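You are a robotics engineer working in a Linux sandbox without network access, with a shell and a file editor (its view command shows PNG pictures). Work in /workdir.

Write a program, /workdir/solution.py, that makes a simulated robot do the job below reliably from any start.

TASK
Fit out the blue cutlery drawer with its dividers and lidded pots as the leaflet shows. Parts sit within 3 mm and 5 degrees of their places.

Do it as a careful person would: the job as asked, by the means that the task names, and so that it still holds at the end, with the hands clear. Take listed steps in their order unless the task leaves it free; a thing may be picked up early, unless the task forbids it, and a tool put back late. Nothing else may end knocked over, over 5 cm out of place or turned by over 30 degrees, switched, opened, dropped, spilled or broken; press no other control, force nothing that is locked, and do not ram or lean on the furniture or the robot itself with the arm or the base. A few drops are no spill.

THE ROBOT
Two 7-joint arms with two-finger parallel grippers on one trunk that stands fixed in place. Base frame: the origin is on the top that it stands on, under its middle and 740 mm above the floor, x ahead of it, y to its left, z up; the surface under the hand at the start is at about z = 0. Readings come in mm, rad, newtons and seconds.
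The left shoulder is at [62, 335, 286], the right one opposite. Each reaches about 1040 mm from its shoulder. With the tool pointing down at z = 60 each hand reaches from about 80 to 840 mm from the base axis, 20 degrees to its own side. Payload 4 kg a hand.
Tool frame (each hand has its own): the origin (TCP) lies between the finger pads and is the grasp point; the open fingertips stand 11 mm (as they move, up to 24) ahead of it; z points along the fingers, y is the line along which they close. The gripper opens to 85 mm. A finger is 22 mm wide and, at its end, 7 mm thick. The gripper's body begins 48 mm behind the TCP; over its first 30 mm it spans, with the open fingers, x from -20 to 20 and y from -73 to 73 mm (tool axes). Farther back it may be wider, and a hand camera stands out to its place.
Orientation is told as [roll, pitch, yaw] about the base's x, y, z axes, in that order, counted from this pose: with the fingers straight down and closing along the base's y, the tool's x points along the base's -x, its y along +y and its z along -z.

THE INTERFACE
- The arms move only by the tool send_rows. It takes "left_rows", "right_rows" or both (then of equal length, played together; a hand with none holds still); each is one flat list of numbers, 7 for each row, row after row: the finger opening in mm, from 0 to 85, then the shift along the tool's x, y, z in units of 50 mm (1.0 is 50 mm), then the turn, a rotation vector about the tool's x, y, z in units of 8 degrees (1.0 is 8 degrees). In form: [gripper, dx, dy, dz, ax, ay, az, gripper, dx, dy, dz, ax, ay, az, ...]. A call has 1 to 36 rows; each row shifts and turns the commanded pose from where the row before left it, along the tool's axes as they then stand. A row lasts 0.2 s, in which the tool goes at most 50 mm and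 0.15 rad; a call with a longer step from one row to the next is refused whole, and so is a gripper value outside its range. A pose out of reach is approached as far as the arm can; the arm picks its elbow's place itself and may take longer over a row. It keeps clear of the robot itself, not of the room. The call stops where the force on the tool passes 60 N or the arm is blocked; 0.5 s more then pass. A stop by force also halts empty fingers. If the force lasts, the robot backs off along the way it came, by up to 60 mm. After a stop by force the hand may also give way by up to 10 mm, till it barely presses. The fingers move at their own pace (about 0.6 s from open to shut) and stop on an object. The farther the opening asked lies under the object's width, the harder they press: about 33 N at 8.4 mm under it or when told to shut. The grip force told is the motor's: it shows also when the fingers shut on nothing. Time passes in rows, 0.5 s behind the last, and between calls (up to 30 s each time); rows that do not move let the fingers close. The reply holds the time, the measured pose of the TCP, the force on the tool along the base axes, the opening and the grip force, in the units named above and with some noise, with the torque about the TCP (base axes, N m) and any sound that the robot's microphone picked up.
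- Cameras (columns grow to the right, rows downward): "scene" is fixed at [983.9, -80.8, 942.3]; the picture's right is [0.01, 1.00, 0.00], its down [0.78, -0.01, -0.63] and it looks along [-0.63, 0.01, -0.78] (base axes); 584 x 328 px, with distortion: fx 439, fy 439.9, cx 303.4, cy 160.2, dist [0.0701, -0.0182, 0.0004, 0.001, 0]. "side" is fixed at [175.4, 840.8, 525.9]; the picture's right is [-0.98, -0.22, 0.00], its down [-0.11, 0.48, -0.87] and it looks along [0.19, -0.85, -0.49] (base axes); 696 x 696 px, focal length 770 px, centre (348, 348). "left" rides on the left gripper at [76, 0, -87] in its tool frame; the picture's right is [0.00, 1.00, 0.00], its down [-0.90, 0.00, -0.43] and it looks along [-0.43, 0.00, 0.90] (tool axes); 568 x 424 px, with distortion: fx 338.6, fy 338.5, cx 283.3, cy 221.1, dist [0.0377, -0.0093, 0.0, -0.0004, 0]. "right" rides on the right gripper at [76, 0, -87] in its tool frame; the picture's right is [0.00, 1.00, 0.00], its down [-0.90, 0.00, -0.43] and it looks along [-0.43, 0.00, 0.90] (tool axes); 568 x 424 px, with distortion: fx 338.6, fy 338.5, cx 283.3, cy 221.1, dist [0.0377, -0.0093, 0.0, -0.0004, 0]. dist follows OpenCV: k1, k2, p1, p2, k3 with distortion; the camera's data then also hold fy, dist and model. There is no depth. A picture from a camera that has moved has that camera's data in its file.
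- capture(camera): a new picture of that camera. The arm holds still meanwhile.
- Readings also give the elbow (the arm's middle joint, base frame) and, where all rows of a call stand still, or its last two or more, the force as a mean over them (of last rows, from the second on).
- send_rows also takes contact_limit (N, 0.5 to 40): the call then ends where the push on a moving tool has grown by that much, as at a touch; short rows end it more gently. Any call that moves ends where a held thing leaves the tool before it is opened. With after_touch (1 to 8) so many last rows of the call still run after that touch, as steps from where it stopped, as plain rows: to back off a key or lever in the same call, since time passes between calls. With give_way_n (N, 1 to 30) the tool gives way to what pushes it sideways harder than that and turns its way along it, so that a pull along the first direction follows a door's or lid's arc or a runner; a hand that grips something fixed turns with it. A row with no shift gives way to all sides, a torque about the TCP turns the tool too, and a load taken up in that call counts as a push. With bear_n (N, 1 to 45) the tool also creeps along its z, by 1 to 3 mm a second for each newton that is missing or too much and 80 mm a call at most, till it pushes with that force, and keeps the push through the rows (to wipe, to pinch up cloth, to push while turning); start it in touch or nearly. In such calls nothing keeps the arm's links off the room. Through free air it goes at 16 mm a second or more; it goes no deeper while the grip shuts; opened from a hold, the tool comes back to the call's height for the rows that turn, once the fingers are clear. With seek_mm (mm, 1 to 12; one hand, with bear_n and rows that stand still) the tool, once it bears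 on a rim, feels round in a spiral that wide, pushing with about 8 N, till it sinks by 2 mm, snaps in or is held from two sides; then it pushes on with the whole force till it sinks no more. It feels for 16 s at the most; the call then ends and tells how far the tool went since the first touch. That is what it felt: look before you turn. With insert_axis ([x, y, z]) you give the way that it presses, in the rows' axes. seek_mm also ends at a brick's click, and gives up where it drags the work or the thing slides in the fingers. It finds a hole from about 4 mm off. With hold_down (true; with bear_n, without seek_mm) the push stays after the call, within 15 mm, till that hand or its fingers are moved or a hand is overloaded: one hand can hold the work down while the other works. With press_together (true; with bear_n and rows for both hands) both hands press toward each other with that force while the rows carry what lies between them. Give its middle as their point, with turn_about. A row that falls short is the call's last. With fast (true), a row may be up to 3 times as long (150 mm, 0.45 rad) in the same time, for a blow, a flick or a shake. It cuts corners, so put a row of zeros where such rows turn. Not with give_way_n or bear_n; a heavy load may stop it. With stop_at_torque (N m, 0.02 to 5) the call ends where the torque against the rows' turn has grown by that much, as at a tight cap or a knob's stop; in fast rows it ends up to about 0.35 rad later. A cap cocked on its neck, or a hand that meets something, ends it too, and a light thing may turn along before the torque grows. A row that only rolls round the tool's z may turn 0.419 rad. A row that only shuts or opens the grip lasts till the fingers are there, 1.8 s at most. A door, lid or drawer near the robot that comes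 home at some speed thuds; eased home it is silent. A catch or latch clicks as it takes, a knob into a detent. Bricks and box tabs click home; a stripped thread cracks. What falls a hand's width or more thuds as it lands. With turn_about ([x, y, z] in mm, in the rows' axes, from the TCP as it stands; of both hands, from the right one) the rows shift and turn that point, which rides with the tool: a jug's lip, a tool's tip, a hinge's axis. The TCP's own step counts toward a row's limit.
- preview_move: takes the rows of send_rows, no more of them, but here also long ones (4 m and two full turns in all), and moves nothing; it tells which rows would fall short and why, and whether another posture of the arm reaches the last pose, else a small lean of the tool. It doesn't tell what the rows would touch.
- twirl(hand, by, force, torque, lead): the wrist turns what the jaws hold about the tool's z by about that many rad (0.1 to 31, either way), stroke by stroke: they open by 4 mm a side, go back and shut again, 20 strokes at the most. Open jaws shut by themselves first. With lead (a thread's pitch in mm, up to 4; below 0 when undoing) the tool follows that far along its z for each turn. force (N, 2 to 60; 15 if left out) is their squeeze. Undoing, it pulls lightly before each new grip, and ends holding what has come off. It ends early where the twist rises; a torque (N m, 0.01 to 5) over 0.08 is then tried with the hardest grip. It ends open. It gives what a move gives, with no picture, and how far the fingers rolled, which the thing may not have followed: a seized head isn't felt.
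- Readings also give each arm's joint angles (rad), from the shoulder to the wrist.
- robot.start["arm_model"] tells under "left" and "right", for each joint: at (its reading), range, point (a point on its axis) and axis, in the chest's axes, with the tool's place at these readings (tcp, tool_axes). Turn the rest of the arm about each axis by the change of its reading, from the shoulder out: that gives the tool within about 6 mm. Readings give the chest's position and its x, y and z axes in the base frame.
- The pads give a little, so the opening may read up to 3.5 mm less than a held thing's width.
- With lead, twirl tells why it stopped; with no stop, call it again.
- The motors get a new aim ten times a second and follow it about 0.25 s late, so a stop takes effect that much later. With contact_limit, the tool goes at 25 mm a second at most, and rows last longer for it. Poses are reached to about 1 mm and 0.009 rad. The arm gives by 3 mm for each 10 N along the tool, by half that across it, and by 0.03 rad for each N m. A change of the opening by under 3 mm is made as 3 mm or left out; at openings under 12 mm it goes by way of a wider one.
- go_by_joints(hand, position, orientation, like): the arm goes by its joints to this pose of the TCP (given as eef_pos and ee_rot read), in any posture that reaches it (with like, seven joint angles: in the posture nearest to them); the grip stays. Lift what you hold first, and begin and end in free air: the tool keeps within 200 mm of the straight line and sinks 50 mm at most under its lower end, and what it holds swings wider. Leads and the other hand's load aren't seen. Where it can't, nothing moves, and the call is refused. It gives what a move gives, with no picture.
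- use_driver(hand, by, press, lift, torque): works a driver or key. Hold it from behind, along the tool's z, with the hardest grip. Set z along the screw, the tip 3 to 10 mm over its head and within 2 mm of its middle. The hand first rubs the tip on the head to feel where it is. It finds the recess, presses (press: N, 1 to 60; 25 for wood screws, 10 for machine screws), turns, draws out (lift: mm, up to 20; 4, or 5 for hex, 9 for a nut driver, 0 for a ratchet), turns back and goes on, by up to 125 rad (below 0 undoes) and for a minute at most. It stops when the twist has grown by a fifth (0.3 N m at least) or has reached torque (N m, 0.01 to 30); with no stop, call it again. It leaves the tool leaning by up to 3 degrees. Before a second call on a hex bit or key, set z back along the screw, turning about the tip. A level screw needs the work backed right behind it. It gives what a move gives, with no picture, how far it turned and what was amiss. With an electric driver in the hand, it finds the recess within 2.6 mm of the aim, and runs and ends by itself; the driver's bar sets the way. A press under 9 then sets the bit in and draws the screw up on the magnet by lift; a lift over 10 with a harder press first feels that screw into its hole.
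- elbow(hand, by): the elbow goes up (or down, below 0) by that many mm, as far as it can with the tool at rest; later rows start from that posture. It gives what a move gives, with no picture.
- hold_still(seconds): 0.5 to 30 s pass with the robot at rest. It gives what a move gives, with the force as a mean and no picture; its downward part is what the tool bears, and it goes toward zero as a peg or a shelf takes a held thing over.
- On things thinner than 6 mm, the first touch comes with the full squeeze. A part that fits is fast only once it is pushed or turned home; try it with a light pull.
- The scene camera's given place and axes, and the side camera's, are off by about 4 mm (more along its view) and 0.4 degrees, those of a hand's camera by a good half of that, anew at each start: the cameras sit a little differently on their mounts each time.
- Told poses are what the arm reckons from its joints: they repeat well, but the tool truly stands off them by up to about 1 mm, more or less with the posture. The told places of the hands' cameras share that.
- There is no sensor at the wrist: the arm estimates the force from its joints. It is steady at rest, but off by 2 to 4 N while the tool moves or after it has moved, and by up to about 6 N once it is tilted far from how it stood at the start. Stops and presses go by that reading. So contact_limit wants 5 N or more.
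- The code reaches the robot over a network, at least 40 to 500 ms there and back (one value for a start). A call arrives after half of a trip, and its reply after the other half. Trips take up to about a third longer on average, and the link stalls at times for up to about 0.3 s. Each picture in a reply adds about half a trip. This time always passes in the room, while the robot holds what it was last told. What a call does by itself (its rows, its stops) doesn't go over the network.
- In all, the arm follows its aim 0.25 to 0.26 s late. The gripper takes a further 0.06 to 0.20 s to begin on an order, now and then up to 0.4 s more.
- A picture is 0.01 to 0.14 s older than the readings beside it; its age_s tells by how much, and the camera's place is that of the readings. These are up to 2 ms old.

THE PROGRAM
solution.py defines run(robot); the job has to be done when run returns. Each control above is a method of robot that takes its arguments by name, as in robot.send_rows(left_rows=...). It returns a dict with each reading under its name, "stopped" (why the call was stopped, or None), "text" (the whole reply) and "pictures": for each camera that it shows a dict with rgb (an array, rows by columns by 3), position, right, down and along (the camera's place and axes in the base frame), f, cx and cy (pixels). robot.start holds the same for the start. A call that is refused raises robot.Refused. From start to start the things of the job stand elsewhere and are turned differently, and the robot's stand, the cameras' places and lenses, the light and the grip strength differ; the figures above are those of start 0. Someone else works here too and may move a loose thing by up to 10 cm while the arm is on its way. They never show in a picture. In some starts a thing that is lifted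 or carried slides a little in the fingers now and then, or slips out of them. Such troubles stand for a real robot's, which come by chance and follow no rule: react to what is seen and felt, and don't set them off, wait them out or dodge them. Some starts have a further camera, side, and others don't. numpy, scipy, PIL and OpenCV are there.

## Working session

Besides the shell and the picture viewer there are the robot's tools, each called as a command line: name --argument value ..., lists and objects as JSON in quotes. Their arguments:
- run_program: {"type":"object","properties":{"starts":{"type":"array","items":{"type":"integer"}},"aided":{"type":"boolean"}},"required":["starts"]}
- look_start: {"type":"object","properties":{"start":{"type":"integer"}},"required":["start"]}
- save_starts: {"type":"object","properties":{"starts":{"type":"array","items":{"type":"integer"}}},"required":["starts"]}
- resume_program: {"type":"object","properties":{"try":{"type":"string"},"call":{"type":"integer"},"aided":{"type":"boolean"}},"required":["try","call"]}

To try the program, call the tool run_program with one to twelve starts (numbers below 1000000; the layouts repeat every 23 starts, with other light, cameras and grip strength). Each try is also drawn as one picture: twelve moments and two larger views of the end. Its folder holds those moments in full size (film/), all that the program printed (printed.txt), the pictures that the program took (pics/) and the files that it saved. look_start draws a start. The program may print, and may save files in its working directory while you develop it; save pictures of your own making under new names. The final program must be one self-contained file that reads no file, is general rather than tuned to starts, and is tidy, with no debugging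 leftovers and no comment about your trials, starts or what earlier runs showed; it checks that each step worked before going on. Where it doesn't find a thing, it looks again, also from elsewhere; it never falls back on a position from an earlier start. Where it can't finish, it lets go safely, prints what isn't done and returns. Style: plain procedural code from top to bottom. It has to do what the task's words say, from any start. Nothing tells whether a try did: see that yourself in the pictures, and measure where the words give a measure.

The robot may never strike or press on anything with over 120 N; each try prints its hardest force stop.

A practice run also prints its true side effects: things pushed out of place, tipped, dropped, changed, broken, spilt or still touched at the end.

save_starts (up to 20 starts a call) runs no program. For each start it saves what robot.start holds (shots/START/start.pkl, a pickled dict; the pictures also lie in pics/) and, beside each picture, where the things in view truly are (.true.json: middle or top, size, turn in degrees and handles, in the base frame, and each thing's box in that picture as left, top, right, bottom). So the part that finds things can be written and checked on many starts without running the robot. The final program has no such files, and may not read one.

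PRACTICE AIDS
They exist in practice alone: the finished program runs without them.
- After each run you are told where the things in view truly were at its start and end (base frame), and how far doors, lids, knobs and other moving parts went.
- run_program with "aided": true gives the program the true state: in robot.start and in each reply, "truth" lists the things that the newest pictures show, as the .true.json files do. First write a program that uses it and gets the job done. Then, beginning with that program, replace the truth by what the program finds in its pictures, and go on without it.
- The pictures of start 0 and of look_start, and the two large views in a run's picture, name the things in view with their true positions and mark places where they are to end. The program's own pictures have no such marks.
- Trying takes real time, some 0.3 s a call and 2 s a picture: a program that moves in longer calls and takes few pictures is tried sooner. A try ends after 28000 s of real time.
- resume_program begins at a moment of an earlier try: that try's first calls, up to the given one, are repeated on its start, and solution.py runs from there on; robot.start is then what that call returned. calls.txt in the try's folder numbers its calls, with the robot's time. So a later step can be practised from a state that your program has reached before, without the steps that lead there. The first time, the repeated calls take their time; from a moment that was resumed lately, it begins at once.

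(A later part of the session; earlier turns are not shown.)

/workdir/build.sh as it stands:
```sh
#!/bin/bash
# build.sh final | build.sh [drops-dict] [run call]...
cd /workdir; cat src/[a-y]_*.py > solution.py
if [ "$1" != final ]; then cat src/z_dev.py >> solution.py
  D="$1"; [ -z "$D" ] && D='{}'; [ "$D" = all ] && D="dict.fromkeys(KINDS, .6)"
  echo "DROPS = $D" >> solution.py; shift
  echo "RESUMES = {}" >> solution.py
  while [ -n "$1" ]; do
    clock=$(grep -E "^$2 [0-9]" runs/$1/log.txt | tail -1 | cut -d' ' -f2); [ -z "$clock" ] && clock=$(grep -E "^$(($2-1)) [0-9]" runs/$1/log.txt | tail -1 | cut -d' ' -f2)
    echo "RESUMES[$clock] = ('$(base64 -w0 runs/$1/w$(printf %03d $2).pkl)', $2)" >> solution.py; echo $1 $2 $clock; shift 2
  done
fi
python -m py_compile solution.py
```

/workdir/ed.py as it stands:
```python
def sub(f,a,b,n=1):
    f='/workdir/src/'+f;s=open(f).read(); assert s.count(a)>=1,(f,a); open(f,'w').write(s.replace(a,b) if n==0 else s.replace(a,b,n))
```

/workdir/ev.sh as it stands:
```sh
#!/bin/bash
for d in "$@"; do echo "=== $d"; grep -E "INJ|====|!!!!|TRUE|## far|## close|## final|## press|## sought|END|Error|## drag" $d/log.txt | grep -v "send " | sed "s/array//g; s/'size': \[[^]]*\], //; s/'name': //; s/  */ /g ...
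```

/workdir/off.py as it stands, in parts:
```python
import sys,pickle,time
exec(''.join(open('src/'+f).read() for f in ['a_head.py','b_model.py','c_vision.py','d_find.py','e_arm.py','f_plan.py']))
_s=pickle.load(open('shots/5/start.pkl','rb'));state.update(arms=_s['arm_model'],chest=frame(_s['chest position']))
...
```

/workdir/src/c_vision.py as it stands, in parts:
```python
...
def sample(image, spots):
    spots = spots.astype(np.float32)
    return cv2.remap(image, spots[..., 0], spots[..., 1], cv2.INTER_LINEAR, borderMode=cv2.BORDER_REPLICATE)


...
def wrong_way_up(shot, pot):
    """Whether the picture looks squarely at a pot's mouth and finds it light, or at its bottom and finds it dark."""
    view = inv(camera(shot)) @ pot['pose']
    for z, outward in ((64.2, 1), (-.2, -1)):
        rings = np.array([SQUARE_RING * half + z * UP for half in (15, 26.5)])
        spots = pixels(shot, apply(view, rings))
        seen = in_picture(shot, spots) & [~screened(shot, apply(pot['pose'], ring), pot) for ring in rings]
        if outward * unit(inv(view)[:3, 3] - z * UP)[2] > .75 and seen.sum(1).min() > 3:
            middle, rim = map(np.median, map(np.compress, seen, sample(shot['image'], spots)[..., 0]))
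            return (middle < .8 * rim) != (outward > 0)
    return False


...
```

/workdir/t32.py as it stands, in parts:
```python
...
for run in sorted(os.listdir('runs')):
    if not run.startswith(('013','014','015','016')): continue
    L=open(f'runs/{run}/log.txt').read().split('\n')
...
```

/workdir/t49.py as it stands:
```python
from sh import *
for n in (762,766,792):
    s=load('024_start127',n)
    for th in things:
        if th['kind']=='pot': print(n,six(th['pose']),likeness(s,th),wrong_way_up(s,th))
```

```bash
cd /workdir && cat > e.py <<'EOF'
from ed import sub
sub('c_vision.py', '''            middle, rim = map(np.median, map(np.compress, seen, sample(shot['image'], spots)[..., 0]))
            return (middle < .8 * rim) != (outward > 0)
''', '''            light = sample(shot['image'], spots)[..., 0]
            dark = np.median(light[0, seen[0]]) < .8 * np.median(light[1, seen[1]])
            return dark != (outward > 0)
''')
EOF
PYTHONPATH=. python e.py && python t49.py && sed -i "s/('013','014','015','016')/('023','024')/" t32.py && timeout 560 python t32.py; ./build.sh "{}" 024_start127 682
```

```text
762 [185.26 -36.26 8.00 | 0.0 0.0 1569.8] 0.6363402532241458 False
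762 [348.97 -225.74 0.10 | 1.3 3.0 3131.0] 0.6675743987833467 False
766 [185.13 -36.29 8.00 | 0.0 0.0 1572.1] None False
766 [348.97 -225.74 0.10 | 1.3 3.0 3131.0] 0.21634205769447065 True
792 [185.23 -36.54 8.00 | 0.0 0.0 1572.5] 0.6041945231702563 False
792 [185.41 -104.54 8.00 | 0.0 0.0 -1570.7] 0.1846382023061212 True
023_start112 [0, 0, 0] ['0.97 d0.4', '0.94 d0.3'] 0.84 0.87 0.90 0.79 0.77 0.91
023_start113 [0, 0, 0] ['0.94 d0.4', '0.92 d0.2'] 0.98 0.97 0.91 0.88 0.87 0.89
023_start114 [0, 0, 0] ['0.98 d0.3', '0.96 d0.4'] 0.96 0.92 0.81 0.71 0.75 0.90
023_start115 [0, 0, 0] ['0.97 d0.6', '0.96 d0.3'] 0.99 0.92 0.36 0.86 0.81 0.93
023_start116 [0, 0, 0] ['0.97 d0.5', '0.95 d0.3'] 0.83 0.86 0.88 0.89 0.84 0.86
023_start117 [0, 0, 0] ['0.94 d0.2', '0.90 d0.6'] 0.90 0.92 0.91 0.95 0.86 0.85
023_start118 [0, 0, 0] ['0.95 d0.5', '0.91 d0.4'] 0.99 0.92 0.59 0.92 0.91 0.92
023_start119 [0, 0, 0] ['0.99 d0.6', '0.94 d0.4'] 0.94 0.90 0.86 0.85 0.80 0.80
023_start120 [0, 0, 0] ['0.99 d0.1', '0.97 d0.3'] 0.92 0.86 0.77 0.54 0.66 0.86
023_start121 [0, 0, 0] ['0.98 d0.6', '0.98 d0.7'] 0.93 0.98 0.67 0.73 0.60 0.80
023_start122 [0, 0, 0] ['0.97 d0.3', '0.89 d1.3'] 0.96 0.94 0.95 0.85 0.73 0.91
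023_start123 [0, 0, 0] ['0.99 d0.4', '0.95 d0.5'] 0.88 0.83 0.92 0.64 0.64 0.76
024_start124 [0, 0, 0] ['0.98 d0.1', '0.97 d0.2'] 0.87 0.88 0.80 0.83 0.87 0.92
024_start125 [0, 0, 0] ['0.96 d0.2', '0.95 d0.1'] 0.86 0.92 0.91 0.89 0.88 0.89
024_start126 [0, 0, 0] ['0.96 d0.3', '0.88 d0.1'] 0.82 0.93 0.83 0.79 0.81 0.83
024_start127 [0, 0, 0] ['0.97 d0.1', '0.93 d0.2'] 0.83 0.90 0.87 0.92 0.88 0.87
024_start128 [0, 0, 0] ['0.98 d0.1', '0.97 d0.2'] 0.85 0.86 0.85 0.85 0.87 0.82
024_start129 [0, 0, 0] ['0.98 d0.2', '0.93 d0.1'] 0.87 0.93 0.87 0.38 0.34 0.94
024_start130 [0, 0, 0] ['0.99 d0.1', '0.99 d0.1'] 0.88 0.92 0.93 0.73 0.24 0.96
024_start131 [0, 0, 0] ['0.98 d0.1', '0.95 d0.2'] 0.93 0.92 0.93 0.88 0.86 0.82
024_start127 682 1240.8
```

resume_program --try "024_start127" --call 682 --aided true

```text
start 127: the program ran to its end; ended at 1752 s after 258 calls; force stops 0; side effects: none; picture: runs/025_start127/film.png
truly, at the start (base frame, mm): cross divider middle [310.0, 445.0, 23.0], turned 0.0 degrees; long divider middle [310.0, 400.0, 23.0], turned 180.0 degrees; long divider middle [310.0, 355.0, 23.0], turned 180.0 degrees; long divider middle [310.0, 310.0, 23.0], turned 180.0 degrees; short divider middle [220.0, -300.0, 23.0], turned -90.0 degrees; beech pot middle [391.0, -233.0, 32.0], turned 119.0 degrees; walnut lid middle [567.0, -348.0, 13.0], turned -99.0 degrees; short divider middle [270.0, -300.0, 23.0], turned -90.0 degrees; beech pot middle [214.0, -416.0, 32.0], turned -113.0 degrees; walnut lid middle [448.0, -381.0, 13.0], turned -28.0 degrees; leaflet middle [610.0, 99.0, 133.0], turned -93.0 degrees; cutlery drawer middle [316.0, 0.0, 40.0], turned 90.0 degrees
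truly, at the end (base frame, mm): cross divider middle [220.0, -1.0, 32.0], turned 90.0 degrees; long divider middle [290.0, -70.0, 32.0], turned -180.0 degrees; long divider middle [290.0, 68.0, 32.0], turned 180.0 degrees; long divider middle [290.0, -1.0, 32.0], turned 180.0 degrees; short divider middle [335.0, 33.0, 32.0], turned -90.0 degrees; beech pot middle [186.0, -35.0, 41.0], turned 180.0 degrees; walnut lid middle [186.0, -104.0, 80.0], turned -90.0 degrees; short divider middle [335.0, 103.0, 32.0], turned -90.0 degrees; beech pot middle [185.0, -103.0, 41.0], turned 180.0 degrees; walnut lid middle [186.0, -35.0, 80.0], turned 90.0 degrees
Beginning anew, as the pot is not where it was
The drawer is fitted out.
```

```bash
cd /workdir && W=200 ./ev.sh runs/025_start127 | head -60
```

```text
=== runs/025_start127
==== locate pot [ 194. -194.9 25. ] call 682
 ## far/close 4 0.98 room 0.2 [162.46 -250.41 29.09 | 1572.3 -91.5 -84.8]
 ## far/close 8 0.98 room -0.1 [154.02 -313.57 28.52 | -1296.8 -1145.8 -1297.0]
 ## TRUE {'beech pot', 'centre': [159.0, -283.0, 29.0], 'yaw': -7.0, 'tilt': 90, 'foot_top_z': [0.0, 57.0]} mine [ 157.87 -281.8 28.6 ] x [ 0. -0. 1.] up [0.12 0.99 0. ]
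==== plan 7.7s pot call 716 [('left', ([29.1, 0. , 60.5]), ([-0.97, -0. , -0.26]), ([-0., -1., -0.]), 'w 57 o 77 c 12.1'), ('right', ([-20. , 0. , 63.67]), ([-0., -0., -1.]), ([0., 1., 0.]), 'w 57 o 7
==== take pot [154.02 -313.57 28.52 | -1296.8 -1145.8 -1297.0] left tool [ 161.38 -253.59 57.76] z [-0.03 -0.25 -0.97] width 57 call 716
!!!! TROUBLE the pot is not where it was call 755
==== locate pot [ 350.83 -225.85 25. ] call 755
 ## far/close 4 0.97 room -0.8 [350.36 -225.57 63.44 | -4.7 -3140.3 11.2]
 ## far/close 8 0.99 room -0.7 [350.55 -225.72 63.48 | -6.2 -3139.9 9.1]
==== plan 1.6s pot call 789 [('right', ([-0. , 0. , 8.33]), ([0., 0., 1.]), ([-0., -1., -0.]), 'w 57 o 77 c 6.1'), ('left', ([ 0. , -0. , 55.67]), ([ 0., 0., -1.]), ([1., 0., 0.]), 'w 57 o 79 c 2.9')]
==== take pot [350.55 -225.72 63.48 | -6.2 -3139.9 9.1] right tool [ 350.54 -225.77 55.15] z [-0. -0.01 -1. ] width 57 call 789
==== take pot [349.39 -226.79 -0.14 | 0.2 9.5 3141.4] right tool [ 349.4 -226.35 71.53] z [-0. -0.01 -1. ] width 57 call 837
 ## final pot heading 90 [-0.26 0.72 0.00 | 0.0 0.0 -0.5]
 ## TRUE {'beech pot', 'centre': [185.0, -103.0, 41.0], 'yaw': 180.0, 'tilt': 0, 'foot_top_z': [9.0, 73.0]} mine [ 184.87 -103.35 40. ] x [-0. -1. 0.] up [0. 0. 1.]
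==== take lid [448.36 -380.75 0.07 | -1.1 -0.9 1070.9] right tool [ 448.31 -380.73 36.83] z [ 0. -0. -1.] width 16 call 868
 ## final lid heading 67 [0.31 0.20 0.00 | 0.0 0.0 -5.5]
 ## TRUE {'walnut lid', 'centre': [186.0, -35.0, 80.0], 'yaw': 90.0, 'tilt': 0, 'foot_top_z': [67.0, 93.0]} mine [185.91 -35.08 80. ] x [-1. 0.01 0. ] up [0. 0. 1.]
==== take lid [566.91 -348.98 -0.10 | -0.4 0.3 1415.7] right tool [ 566.91 -348.96 36.67] z [ 0. -0. -1.] width 16 call 903
 ## final lid heading 22 [-0.00 0.90 0.00 | 0.0 0.0 4.8]
 ## TRUE {'walnut lid', 'centre': [186.0, -104.0, 80.0], 'yaw': -90.0, 'tilt': 0, 'foot_top_z': [67.0, 93.0]} mine [ 185.46 -103.06 80. ] x [-0.01 1. 0. ] up [0. 0. 1.]
END 0 undone
```

View /workdir/runs/025_start127/film.png

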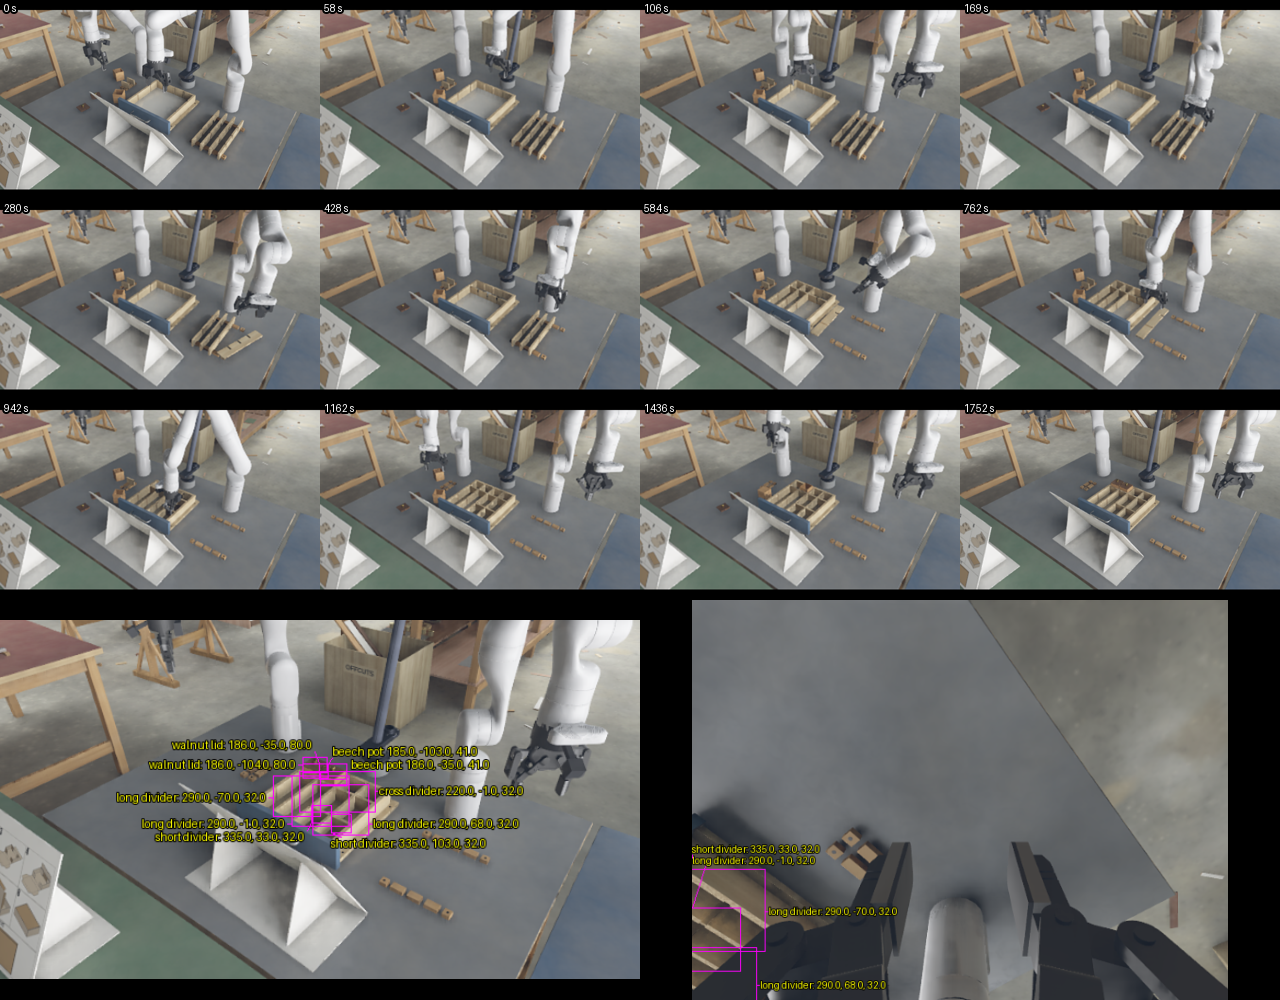

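```bash
cd /workdir && cp -r src src_v5 && ./build.sh final && wc -l solution.py && awk 'length>120' solution.py | wc -l && grep -n -i -E "pickle|open\(|truth|note\(|DROPS|RESUME" solution.py; python -m pyflakes solution.py 2>&1 | head; tail -5 solution.py; md5sum solution.py
```

```text
1727 solution.py
0
python3.13: No module named pyflakes
            print('The %s hand is not parked, as %s' % (hand, trouble))
    for step in undone():
        print('Not done: the %s at x = %.0f, y = %.0f in the drawer' % (step['kind'], *step['place'][:2, 3]))
    if not undone():
        print('The drawer is fitted out.')
6155916ff714e229065c7475a94d483c  solution.py
```

run_program --starts '[132,133,134,135,136,137,138,139,140,141,142,143]'

```text
start 132: the program ran to its end; ended at 983 s after 595 calls; force stops 0; side effects: none; picture: runs/026_start132/film.png
truly, at the start (base frame, mm): cross divider middle [360.0, 395.0, 23.0], turned 0.0 degrees; long divider middle [360.0, 350.0, 23.0], turned 180.0 degrees; long divider middle [360.0, 305.0, 23.0], turned 180.0 degrees; long divider middle [360.0, 260.0, 23.0], turned 180.0 degrees; short divider middle [270.0, -350.0, 23.0], turned -90.0 degrees; beech pot middle [473.0, -348.0, 32.0], turned -90.0 degrees; walnut lid middle [168.0, -293.0, 13.0], turned 44.0 degrees; short divider middle [320.0, -350.0, 23.0], turned -90.0 degrees; beech pot middle [597.0, -373.0, 32.0], turned -111.0 degrees; walnut lid middle [371.0, -557.0, 13.0], turned 43.0 degrees; cutlery drawer middle [366.0, -50.0, 40.0], turned 90.0 degrees; leaflet middle [682.0, -50.0, 133.0], turned -83.0 degrees
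truly, at the end (base frame, mm): cross divider middle [270.0, -50.0, 32.0], turned -90.0 degrees; long divider middle [341.0, 19.0, 32.0], turned -180.0 degrees; long divider middle [341.0, -50.0, 32.0], turned 180.0 degrees; long divider middle [340.0, -119.0, 32.0], turned 180.0 degrees; short divider middle [386.0, -16.0, 32.0], turned -90.0 degrees; beech pot middle [236.0, -85.0, 41.0], turned 0.0 degrees; walnut lid middle [236.0, -155.0, 80.0], turned 89.0 degrees; short divider middle [385.0, 53.0, 32.0], turned 90.0 degrees; beech pot middle [235.0, -154.0, 41.0], turned -1.0 degrees; walnut lid middle [236.0, -85.0, 80.0], turned 180.0 degrees
Beginning anew, as the lid is not down in its place
Beginning anew, as the lid sits askew in the fingers
The drawer is fitted out.

start 133: the program ran to its end; ended at 1125 s after 605 calls; force stops 0; side effects: none; picture: runs/026_start133/film.png
truly, at the start (base frame, mm): cross divider middle [360.0, 395.0, 23.0], turned 0.0 degrees; long divider middle [360.0, 350.0, 23.0], turned 180.0 degrees; long divider middle [360.0, 305.0, 23.0], turned 180.0 degrees; long divider middle [360.0, 260.0, 23.0], turned 180.0 degrees; short divider middle [270.0, -350.0, 23.0], turned -90.0 degrees; beech pot middle [553.0, -409.0, 32.0], turned -82.0 degrees; walnut lid middle [211.0, -409.0, 13.0], turned 19.0 degrees; short divider middle [320.0, -350.0, 23.0], turned -90.0 degrees; beech pot middle [454.0, -450.0, 32.0], turned 159.0 degrees; walnut lid middle [515.0, -292.0, 13.0], turned 69.0 degrees; cutlery drawer middle [366.0, -50.0, 40.0], turned 90.0 degrees; leaflet middle [677.0, 16.0, 133.0], turned -95.0 degrees
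truly, at the end (base frame, mm): cross divider middle [270.0, -50.0, 32.0], turned -90.0 degrees; long divider middle [340.0, 19.0, 32.0], turned 180.0 degrees; long divider middle [340.0, -50.0, 32.0], turned 180.0 degrees; long divider middle [340.0, -119.0, 32.0], turned 180.0 degrees; short divider middle [385.0, -16.0, 32.0], turned -90.0 degrees; beech pot middle [237.0, -152.0, 41.0], turned 90.0 degrees; walnut lid middle [237.0, -152.0, 80.0], turned 90.0 degrees; short divider middle [386.0, 54.0, 32.0], turned 90.0 degrees; beech pot middle [236.0, -84.0, 41.0], turned -90.0 degrees; cross screwdriver middle [162.0, 920.0, 101.0], turned 0.0 degrees
Beginning anew, as the hand was stopped on its way
Beginning anew, as the pot could not be lifted
The drawer is fitted out.

start 134: the program ran to its end; ended at 765 s after 502 calls; force stops 0; side effects: none; picture: runs/026_start134/film.png
truly, at the start (base frame, mm): cross divider middle [360.0, 445.0, 23.0], turned 0.0 degrees; long divider middle [360.0, 400.0, 23.0], turned 180.0 degrees; long divider middle [360.0, 355.0, 23.0], turned 180.0 degrees; long divider middle [360.0, 310.0, 23.0], turned 180.0 degrees; short divider middle [270.0, -300.0, 23.0], turned -90.0 degrees; beech pot middle [414.0, -283.0, 32.0], turned 19.0 degrees; walnut lid middle [197.0, -247.0, 13.0], turned 176.0 degrees; short divider middle [320.0, -300.0, 23.0], turned -90.0 degrees; beech pot middle [282.0, -436.0, 32.0], turned 0.0 degrees; walnut lid middle [436.0, -536.0, 13.0], turned 129.0 degrees; cutlery drawer middle [366.0, 0.0, 40.0], turned 90.0 degrees; leaflet middle [679.0, -65.0, 133.0], turned -88.0 degrees
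truly, at the end (base frame, mm): cross divider middle [270.0, 0.0, 32.0], turned -90.0 degrees; long divider middle [340.0, 69.0, 32.0], turned 180.0 degrees; long divider middle [340.0, 0.0, 32.0], turned 180.0 degrees; long divider middle [340.0, -69.0, 32.0], turned 180.0 degrees; short divider middle [385.0, 103.0, 32.0], turned -90.0 degrees; beech pot middle [235.0, -35.0, 41.0], turned 90.0 degrees; walnut lid middle [236.0, -104.0, 80.0], turned -180.0 degrees; short divider middle [385.0, 35.0, 32.0], turned -90.0 degrees; beech pot middle [236.0, -104.0, 41.0], turned 90.0 degrees; walnut lid middle [235.0, -34.0, 80.0], turned 180.0 degrees
Beginning anew, as the hand was stopped on its way
The drawer is fitted out.

start 135: the program ran to its end; ended at 1022 s after 550 calls; force stops 0; side effects: none; picture: runs/026_start135/film.png
truly, at the start (base frame, mm): cross divider middle [360.0, 395.0, 23.0], turned 0.0 degrees; long divider middle [360.0, 350.0, 23.0], turned 180.0 degrees; long divider middle [360.0, 305.0, 23.0], turned 180.0 degrees; long divider middle [360.0, 260.0, 23.0], turned 180.0 degrees; short divider middle [270.0, -350.0, 23.0], turned -90.0 degrees; beech pot middle [291.0, -460.0, 32.0], turned 56.0 degrees; walnut lid middle [166.0, -426.0, 13.0], turned 163.0 degrees; short divider middle [320.0, -350.0, 23.0], turned -90.0 degrees; beech pot middle [401.0, -361.0, 32.0], turned 155.0 degrees; walnut lid middle [261.0, -567.0, 13.0], turned -57.0 degrees; leaflet middle [683.0, 51.0, 133.0], turned -85.0 degrees; cutlery drawer middle [366.0, -50.0, 40.0], turned 90.0 degrees
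truly, at the end (base frame, mm): cross divider middle [270.0, -50.0, 32.0], turned -90.0 degrees; long divider middle [341.0, 19.0, 32.0], turned 180.0 degrees; long divider middle [340.0, -120.0, 32.0], turned 180.0 degrees; long divider middle [341.0, -50.0, 32.0], turned -180.0 degrees; short divider middle [386.0, 54.0, 32.0], turned -90.0 degrees; beech pot middle [235.0, -154.0, 41.0], turned 179.0 degrees; walnut lid middle [235.0, -154.0, 80.0], turned -91.0 degrees; short divider middle [386.0, -15.0, 32.0], turned 90.0 degrees; beech pot middle [236.0, -86.0, 41.0], turned -90.0 degrees; walnut lid middle [235.0, -86.0, 80.0], turned 90.0 degrees; cross screwdriver middle [162.0, 920.0, 101.0], turned 0.0 degrees
Beginning anew, as the long divider could not be lifted
Beginning anew, as the hand was stopped on its way
The drawer is fitted out.

start 136: the program ran to its end; ended at 1073 s after 599 calls; force stops 0; side effects: none; picture: runs/026_start136/film.png
truly, at the start (base frame, mm): cross divider middle [310.0, 445.0, 23.0], turned 0.0 degrees; long divider middle [310.0, 400.0, 23.0], turned 180.0 degrees; long divider middle [310.0, 355.0, 23.0], turned 180.0 degrees; long divider middle [310.0, 310.0, 23.0], turned 180.0 degrees; short divider middle [220.0, -300.0, 23.0], turned -90.0 degrees; beech pot middle [145.0, -239.0, 32.0], turned 169.0 degrees; walnut lid middle [476.0, -349.0, 13.0], turned -78.0 degrees; short divider middle [270.0, -300.0, 23.0], turned -90.0 degrees; beech pot middle [449.0, -483.0, 32.0], turned -99.0 degrees; walnut lid middle [441.0, -247.0, 13.0], turned 96.0 degrees; leaflet middle [609.0, -26.0, 133.0], turned -88.0 degrees; cutlery drawer middle [316.0, 0.0, 40.0], turned 90.0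 degrees
truly, at the end (base frame, mm): cross divider middle [220.0, 0.0, 32.0], turned -90.0 degrees; long divider middle [290.0, -69.0, 32.0], turned 180.0 degrees; long divider middle [290.0, 0.0, 32.0], turned -180.0 degrees; long divider middle [290.0, 70.0, 32.0], turned -180.0 degrees; short divider middle [336.0, 35.0, 32.0], turned -90.0 degrees; beech pot middle [187.0, -104.0, 41.0], turned 180.0 degrees; walnut lid middle [187.0, -103.0, 80.0], turned 0.0 degrees; short divider middle [336.0, 104.0, 32.0], turned -90.0 degrees; beech pot middle [186.0, -35.0, 41.0], turned 0.0 degrees; walnut lid middle [187.0, -34.0, 80.0], turned 90.0 degrees
Beginning anew, as the hand was stopped on its way
The drawer is fitted out.

start 137: the program ran to its end; ended at 755 s after 441 calls; force stops 0; side effects: none; picture: runs/026_start137/film.png
truly, at the start (base frame, mm): cross divider middle [360.0, 445.0, 23.0], turned 0.0 degrees; long divider middle [360.0, 400.0, 23.0], turned 180.0 degrees; long divider middle [360.0, 355.0, 23.0], turned 180.0 degrees; long divider middle [360.0, 310.0, 23.0], turned 180.0 degrees; short divider middle [270.0, -300.0, 23.0], turned -90.0 degrees; beech pot middle [496.0, -405.0, 32.0], turned 57.0 degrees; walnut lid middle [237.0, -377.0, 13.0], turned 177.0 degrees; short divider middle [320.0, -300.0, 23.0], turned -90.0 degrees; beech pot middle [117.0, -177.0, 32.0], turned 4.0 degrees; walnut lid middle [376.0, -419.0, 13.0], turned -52.0 degrees; cutlery drawer middle [366.0, 0.0, 40.0], turned 90.0 degrees; leaflet middle [674.0, 57.0, 133.0], turned -96.0 degrees
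truly, at the end (base frame, mm): cross divider middle [270.0, 0.0, 32.0], turned -90.0 degrees; long divider middle [340.0, 69.0, 32.0], turned -180.0 degrees; long divider middle [340.0, 0.0, 32.0], turned -180.0 degrees; long divider middle [340.0, -69.0, 32.0], turned 180.0 degrees; short divider middle [385.0, 35.0, 32.0], turned -90.0 degrees; beech pot middle [236.0, -35.0, 41.0], turned -180.0 degrees; walnut lid middle [236.0, -103.0, 80.0], turned -91.0 degrees; short divider middle [385.0, 103.0, 32.0], turned -90.0 degrees; beech pot middle [236.0, -103.0, 41.0], turned -1.0 degrees; walnut lid middle [236.0, -35.0, 80.0], turned -1.0 degrees
The drawer is fitted out.

start 138: the program ran to its end; ended at 792 s after 494 calls; force stops 0; side effects: none; picture: runs/026_start138/film.png
truly, at the start (base frame, mm): cross divider middle [360.0, 395.0, 23.0], turned 0.0 degrees; long divider middle [360.0, 350.0, 23.0], turned 180.0 degrees; long divider middle [360.0, 305.0, 23.0], turned 180.0 degrees; long divider middle [360.0, 260.0, 23.0], turned 180.0 degrees; short divider middle [270.0, -350.0, 23.0], turned -90.0 degrees; beech pot middle [393.0, -601.0, 32.0], turned 95.0 degrees; walnut lid middle [384.0, -343.0, 13.0], turned 50.0 degrees; short divider middle [320.0, -350.0, 23.0], turned -90.0 degrees; beech pot middle [387.0, -474.0, 32.0], turned 83.0 degrees; walnut lid middle [498.0, -369.0, 13.0], turned 3.0 degrees; leaflet middle [672.0, -162.0, 133.0], turned -96.0 degrees; cutlery drawer middle [366.0, -50.0, 40.0], turned 90.0 degrees
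truly, at the end (base frame, mm): cross divider middle [271.0, -51.0, 32.0], turned -90.0 degrees; long divider middle [341.0, 18.0, 32.0], turned -180.0 degrees; long divider middle [341.0, -51.0, 32.0], turned 180.0 degrees; long divider middle [341.0, -120.0, 32.0], turned 180.0 degrees; short divider middle [386.0, -16.0, 32.0], turned -90.0 degrees; beech pot middle [236.0, -155.0, 41.0], turned 180.0 degrees; walnut lid middle [236.0, -85.0, 80.0], turned 90.0 degrees; short divider middle [386.0, 53.0, 32.0], turned 90.0 degrees; beech pot middle [236.0, -85.0, 41.0], turned -180.0 degrees; walnut lid middle [237.0, -154.0, 80.0], turned 0.0 degrees
Beginning anew, as the lid is not where it was
The drawer is fitted out.

start 139: the program ran to its end; ended at 1260 s after 677 calls; force stops 0; side effects: none; picture: runs/026_start139/film.png
truly, at the start (base frame, mm): cross divider middle [360.0, 395.0, 23.0], turned 0.0 degrees; long divider middle [360.0, 350.0, 23.0], turned 180.0 degrees; long divider middle [360.0, 305.0, 23.0], turned 180.0 degrees; long divider middle [360.0, 260.0, 23.0], turned 180.0 degrees; short divider middle [270.0, -350.0, 23.0], turned -90.0 degrees; beech pot middle [495.0, -323.0, 32.0], turned -126.0 degrees; walnut lid middle [320.0, -469.0, 13.0], turned 56.0 degrees; short divider middle [320.0, -350.0, 23.0], turned -90.0 degrees; beech pot middle [483.0, -423.0, 32.0], turned 120.0 degrees; walnut lid middle [512.0, -590.0, 13.0], turned 28.0 degrees; cutlery drawer middle [366.0, -50.0, 40.0], turned 90.0 degrees; leaflet middle [677.0, -5.0, 133.0], turned -86.0 degrees
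truly, at the end (base frame, mm): cross divider middle [269.0, -51.0, 32.0], turned -90.0 degrees; long divider middle [339.0, -50.0, 32.0], turned -180.0 degrees; long divider middle [339.0, 18.0, 32.0], turned 180.0 degrees; long divider middle [340.0, -120.0, 32.0], turned -180.0 degrees; short divider middle [384.0, -16.0, 32.0], turned -90.0 degrees; beech pot middle [236.0, -85.0, 41.0], turned 0.0 degrees; walnut lid middle [236.0, -85.0, 80.0], turned -180.0 degrees; short divider middle [385.0, 52.0, 32.0], turned 89.0 degrees; beech pot middle [235.0, -155.0, 41.0], turned 180.0 degrees; walnut lid middle [236.0, -155.0, 80.0], turned 0.0 degrees
Beginning anew, as the long divider could not be lifted
Beginning anew, as the fingers met something on their way to the pot
Beginning anew, as the lid could not be lifted
Beginning anew, as the hand was stopped on its way
The drawer is fitted out.

start 140: the program ran to its end; ended at 984 s after 498 calls; force stops 0; side effects: none; picture: runs/026_start140/film.png
truly, at the start (base frame, mm): cross divider middle [360.0, 395.0, 23.0], turned 0.0 degrees; long divider middle [360.0, 350.0, 23.0], turned 180.0 degrees; long divider middle [360.0, 305.0, 23.0], turned 180.0 degrees; long divider middle [360.0, 260.0, 23.0], turned 180.0 degrees; short divider middle [270.0, -350.0, 23.0], turned -90.0 degrees; beech pot middle [427.0, -336.0, 32.0], turned 140.0 degrees; walnut lid middle [363.0, -502.0, 13.0], turned -91.0 degrees; short divider middle [320.0, -350.0, 23.0], turned -90.0 degrees; beech pot middle [471.0, -466.0, 32.0], turned -173.0 degrees; walnut lid middle [181.0, -312.0, 13.0], turned -152.0 degrees; leaflet middle [669.0, -62.0, 133.0], turned -91.0 degrees; cutlery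 drawer middle [366.0, -50.0, 40.0], turned 90.0 degrees
truly, at the end (base frame, mm): cross divider middle [270.0, -50.0, 32.0], turned -90.0 degrees; long divider middle [340.0, 19.0, 32.0], turned 180.0 degrees; long divider middle [340.0, -119.0, 32.0], turned 180.0 degrees; long divider middle [340.0, -50.0, 32.0], turned 180.0 degrees; short divider middle [385.0, -16.0, 32.0], turned -90.0 degrees; beech pot middle [236.0, -84.0, 41.0], turned -90.0 degrees; walnut lid middle [235.0, -84.0, 80.0], turned 0.0 degrees; short divider middle [385.0, 53.0, 32.0], turned 90.0 degrees; beech pot middle [236.0, -152.0, 41.0], turned -91.0 degrees; walnut lid middle [235.0, -152.0, 80.0], turned 178.0 degrees; cross screwdriver middle [162.0, 920.0, 101.0], turned 0.0 degrees
Beginning anew, as the lid is not where it was
The drawer is fitted out.

start 141: the program ran to its end; ended at 1296 s after 654 calls; force stops 0; side effects: none; picture: runs/026_start141/film.png
truly, at the start (base frame, mm): cross divider middle [310.0, 445.0, 23.0], turned 0.0 degrees; long divider middle [310.0, 400.0, 23.0], turned 180.0 degrees; long divider middle [310.0, 355.0, 23.0], turned 180.0 degrees; long divider middle [310.0, 310.0, 23.0], turned 180.0 degrees; short divider middle [220.0, -300.0, 23.0], turned -90.0 degrees; beech pot middle [217.0, -433.0, 32.0], turned 98.0 degrees; walnut lid middle [25.0, -229.0, 13.0], turned 37.0 degrees; short divider middle [270.0, -300.0, 23.0], turned -90.0 degrees; beech pot middle [327.0, -403.0, 32.0], turned -128.0 degrees; walnut lid middle [450.0, -235.0, 13.0], turned -56.0 degrees; leaflet middle [631.0, -59.0, 133.0], turned -94.0 degrees; cutlery drawer middle [316.0, 0.0, 40.0], turned 90.0 degrees
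truly, at the end (base frame, mm): cross divider middle [220.0, 0.0, 32.0], turned -90.0 degrees; long divider middle [290.0, -69.0, 32.0], turned 180.0 degrees; long divider middle [289.0, 69.0, 32.0], turned -180.0 degrees; long divider middle [290.0, 0.0, 32.0], turned 180.0 degrees; short divider middle [334.0, 34.0, 32.0], turned -90.0 degrees; beech pot middle [187.0, -105.0, 41.0], turned -179.0 degrees; walnut lid middle [186.0, -105.0, 80.0], turned 1.0 degrees; short divider middle [335.0, 104.0, 32.0], turned -90.0 degrees; beech pot middle [186.0, -35.0, 41.0], turned 0.0 degrees; walnut lid middle [186.0, -35.0, 80.0], turned 90.0 degrees
Beginning anew, as the lid sits askew in the fingers
Beginning anew, as the lid is not down in its place
Beginning anew, as the lid sits askew in the fingers
The drawer is fitted out.

start 142: the program ran to its end; ended at 1067 s after 577 calls; force stops 0; side effects: none; picture: runs/026_start142/film.png
truly, at the start (base frame, mm): cross divider middle [360.0, 395.0, 23.0], turned 0.0 degrees; long divider middle [360.0, 350.0, 23.0], turned -180.0 degrees; long divider middle [360.0, 305.0, 23.0], turned -180.0 degrees; long divider middle [360.0, 260.0, 23.0], turned -180.0 degrees; short divider middle [270.0, -350.0, 23.0], turned -90.0 degrees; beech pot middle [172.0, -418.0, 32.0], turned -111.0 degrees; walnut lid middle [568.0, -429.0, 13.0], turned 56.0 degrees; short divider middle [320.0, -350.0, 23.0], turned -90.0 degrees; beech pot middle [195.0, -514.0, 32.0], turned 89.0 degrees; walnut lid middle [309.0, -499.0, 13.0], turned -97.0 degrees; leaflet middle [684.0, -71.0, 133.0], turned -90.0 degrees; cutlery drawer middle [366.0, -50.0, 40.0], turned 90.0 degrees
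truly, at the end (base frame, mm): cross divider middle [270.0, -50.0, 32.0], turned -90.0 degrees; long divider middle [340.0, 19.0, 32.0], turned -180.0 degrees; long divider middle [340.0, -50.0, 32.0], turned -180.0 degrees; long divider middle [340.0, -119.0, 32.0], turned -180.0 degrees; short divider middle [385.0, -16.0, 32.0], turned -90.0 degrees; beech pot middle [235.0, -153.0, 41.0], turned 0.0 degrees; walnut lid middle [235.0, -154.0, 80.0], turned 90.0 degrees; short divider middle [385.0, 54.0, 32.0], turned 90.0 degrees; beech pot middle [235.0, -86.0, 41.0], turned -90.0 degrees; walnut lid middle [235.0, -86.0, 80.0], turned 0.0 degrees
Beginning anew, as the hand was stopped on its way
Beginning anew, as the hand was stopped on its way
The drawer is fitted out.

start 143: the program ran to its end; ended at 786 s after 448 calls; force stops 0; side effects: none; picture: runs/026_start143/film.png
truly, at the start (base frame, mm): cross divider middle [360.0, 395.0, 23.0], turned 0.0 degrees; long divider middle [360.0, 350.0, 23.0], turned 180.0 degrees; long divider middle [360.0, 305.0, 23.0], turned 180.0 degrees; long divider middle [360.0, 260.0, 23.0], turned 180.0 degrees; short divider middle [270.0, -350.0, 23.0], turned -90.0 degrees; beech pot middle [136.0, -432.0, 32.0], turned 11.0 degrees; walnut lid middle [480.0, -472.0, 13.0], turned 25.0 degrees; short divider middle [320.0, -350.0, 23.0], turned -90.0 degrees; beech pot middle [493.0, -606.0, 32.0], turned 34.0 degrees; walnut lid middle [169.0, -313.0, 13.0], turned -15.0 degrees; leaflet middle [688.0, -126.0, 133.0], turned -86.0 degrees; cutlery drawer middle [366.0, -50.0, 40.0], turned 90.0 degrees
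truly, at the end (base frame, mm): cross divider middle [270.0, -50.0, 32.0], turned -90.0 degrees; long divider middle [341.0, 19.0, 32.0], turned 180.0 degrees; long divider middle [341.0, -50.0, 32.0], turned 180.0 degrees; long divider middle [340.0, -119.0, 32.0], turned -180.0 degrees; short divider middle [386.0, -16.0, 32.0], turned -90.0 degrees; beech pot middle [236.0, -154.0, 41.0], turned -180.0 degrees; walnut lid middle [235.0, -84.0, 80.0], turned 89.0 degrees; short divider middle [385.0, 54.0, 32.0], turned 90.0 degrees; beech pot middle [235.0, -85.0, 41.0], turned 179.0 degrees; walnut lid middle [237.0, -154.0, 80.0], turned -90.0 degrees; cross screwdriver middle [162.0, 920.0, 101.0], turned 0.0 degrees
The drawer is fitted out.
```

```bash
cd /workdir && md5sum solution.py && ls runs/026_start133 runs/026_start133/film && ls runs/026_start133/pics | tail -6 && head -c 1500 runs/026_start133/calls.txt; echo; for d in runs/026_*; do echo "== $d"; cat $d/printed.txt; grep -i -E "left the|slip|thud|stopp" $d/calls.txt | cut -c1-220 | head -5; done
```

```text
6155916ff714e229065c7475a94d483c  solution.py
runs/026_start133:
calls.txt
film
film.png
pics
printed.txt
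solution.py

runs/026_start133/film:
00_0s.png
01_42s.png
02_81s.png
03_125s.png
04_190s.png
05_273s.png
06_345s.png
07_477s.png
08_658s.png
09_813s.png
10_961s.png
11_1125s.png
648_right.json
648_right.png
650_right.json
650_right.png
659_right.json
659_right.png
1 8.4 s go_by_joints
2 19.4 s go_by_joints
3 20.3 s send_rows
4 20.5 s capture
5 24.7 s send_rows
6 30.5 s go_by_joints
7 31.4 s send_rows
8 31.6 s capture
9 35.2 s go_by_joints
10 36.2 s send_rows
11 36.4 s capture
12 42.3 s go_by_joints
13 43.2 s send_rows
14 43.4 s capture
15 48.9 s go_by_joints
16 49.8 s send_rows
17 50.0 s capture
18 52.6 s go_by_joints
19 54.5 s send_rows
20 55.4 s send_rows
21 55.6 s capture
22 57.4 s send_rows
23 62.1 s go_by_joints
24 64.0 s send_rows
25 64.8 s send_rows
26 65.0 s capture
27 67.0 s send_rows
28 69.3 s go_by_joints
29 70.2 s send_rows
30 70.4 s capture
31 74.5 s go_by_joints
32 75.5 s send_rows
33 75.7 s capture
34 81.2 s go_by_joints
35 82.2 s send_rows
36 82.3 s capture
37 90.5 s send_rows
38 96.0 s go_by_joints
39 100.3 s go_by_joints
40 101.2 s send_rows
41 101.4 s capture
42 105.0 s go_by_joints
43 105.9 s send_rows
44 106.1 s capture
45 112.0 s go_by_joints
46 112.8 s send_rows
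47 113.0 s capture
48 118.8 s go_by_joints
49 119.7 s send_rows
50 119.9 s capture
51 122.4 s go_by_joints
52 124.2 s send_rows
53 125.1 s send_rows
54 125.3 s capture
55 127.1 s send_rows
56 131.8 s go_by_joints
57 133.5 s send_rows
58 134.4 s send_rows
59 134.6 s capture
60 136.6 s send_rows
61 139.0 s go_by_joints
62 139.9 s send_rows
63 140.1 s capture
64 143.8 s go_by_joints
65 144.8 s send_rows
66 145.0 s capture
67 148.3 s go_by_joints
68 149.2 s send_rows
69 149.4 s capture
70 152.4 s go_by_joints
71 153.3 s send_rows
72 153.5 s capture
73 156.5 s
== runs/026_start132
Beginning anew, as the lid is not down in its place
Beginning anew, as the lid sits askew in the fingers
The drawer is fitted out.
== runs/026_start133
Beginning anew, as the hand was stopped on its way
Beginning anew, as the pot could not be lifted
The drawer is fitted out.
== runs/026_start134
Beginning anew, as the hand was stopped on its way
The drawer is fitted out.
== runs/026_start135
Beginning anew, as the long divider could not be lifted
Beginning anew, as the hand was stopped on its way
The drawer is fitted out.
== runs/026_start136
Beginning anew, as the hand was stopped on its way
The drawer is fitted out.
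== runs/026_start137
The drawer is fitted out.
== runs/026_start138
Beginning anew, as the lid is not where it was
The drawer is fitted out.
== runs/026_start139
Beginning anew, as the long divider could not be lifted
Beginning anew, as the fingers met something on their way to the pot
Beginning anew, as the lid could not be lifted
Beginning anew, as the hand was stopped on its way
The drawer is fitted out.
== runs/026_start140
Beginning anew, as the lid is not where it was
The drawer is fitted out.
== runs/026_start141
Beginning anew, as the lid sits askew in the fingers
Beginning anew, as the lid is not down in its place
Beginning anew, as the lid sits askew in the fingers
The drawer is fitted out.
== runs/026_start142
Beginning anew, as the hand was stopped on its way
Beginning anew, as the hand was stopped on its way
The drawer is fitted out.
== runs/026_start143
The drawer is fitted out.
```

View /workdir/runs/026_start133/film.png

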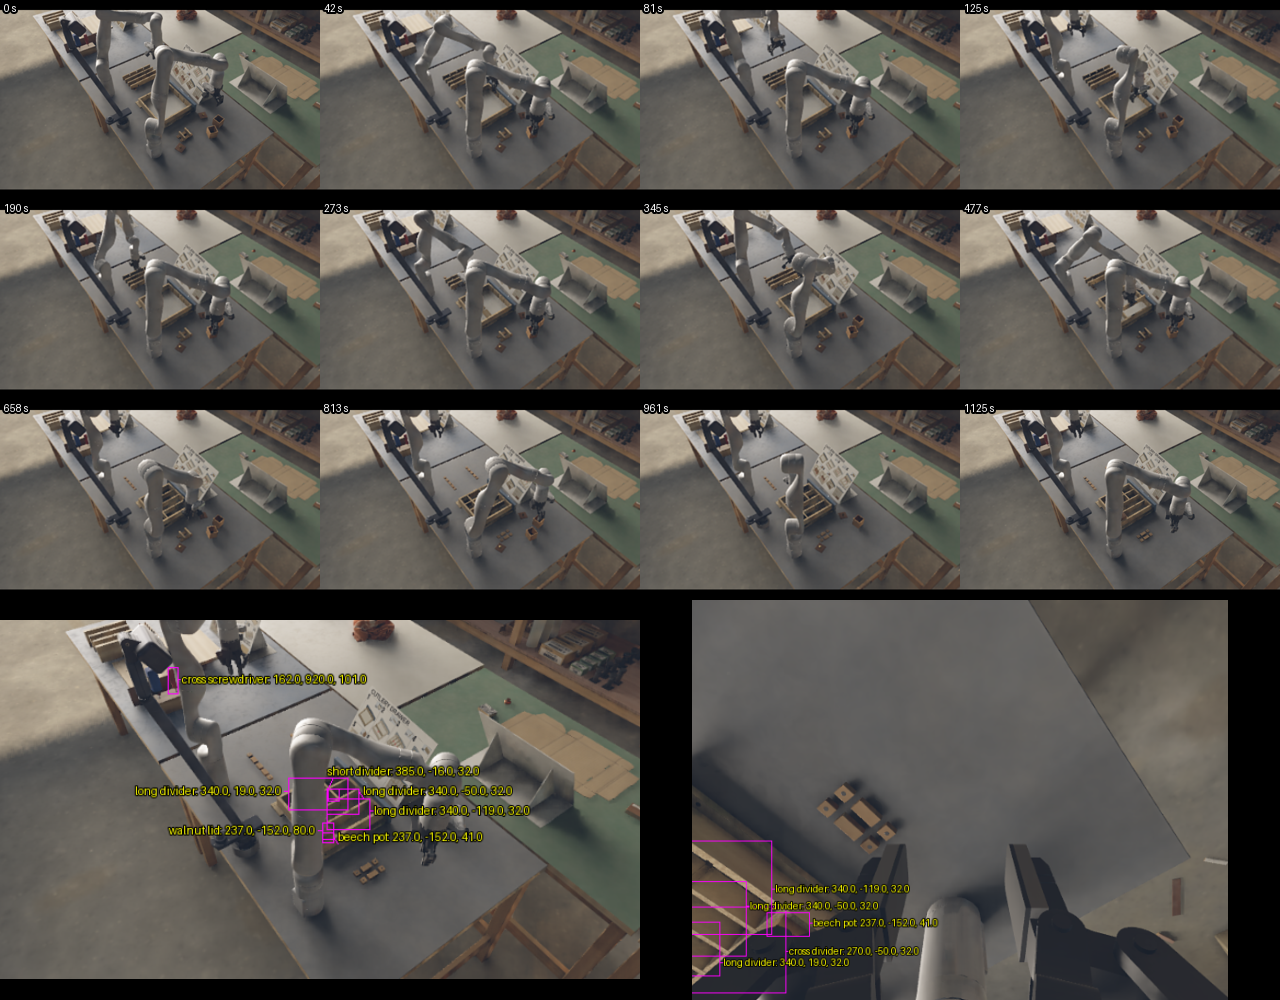

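```bash
cd /workdir && ls runs/026_start133/pics | grep png | tail -14 | tr '\n' ' ' && python - <<'EOF'
import cv2,glob,numpy as np
ims=[]
for d in sorted(glob.glob('runs/026_*')):
    f=[p for p in sorted(glob.glob(d+'/pics/*.png')) if 'right' in p or 'left' in p][-1]
    im=cv2.resize(cv2.imread(f),(480,358));cv2.putText(im,d[-3:]+' '+f.split('/')[-1],(5,20),0,.6,(0,255,255),2);ims.append(im)
cv2.imwrite('pics/last026.png',np.vstack([np.hstack(ims[i:i+4]) for i in range(0,12,4)]))
EOF
```

```text
594_right.png 598_right.png 602_right.png 605_right.png 612_right.png 614_right.png 624_right.png 628_right.png 632_right.png 639_right.png 642_right.png 648_right.png 650_right.png 659_right.png 
```

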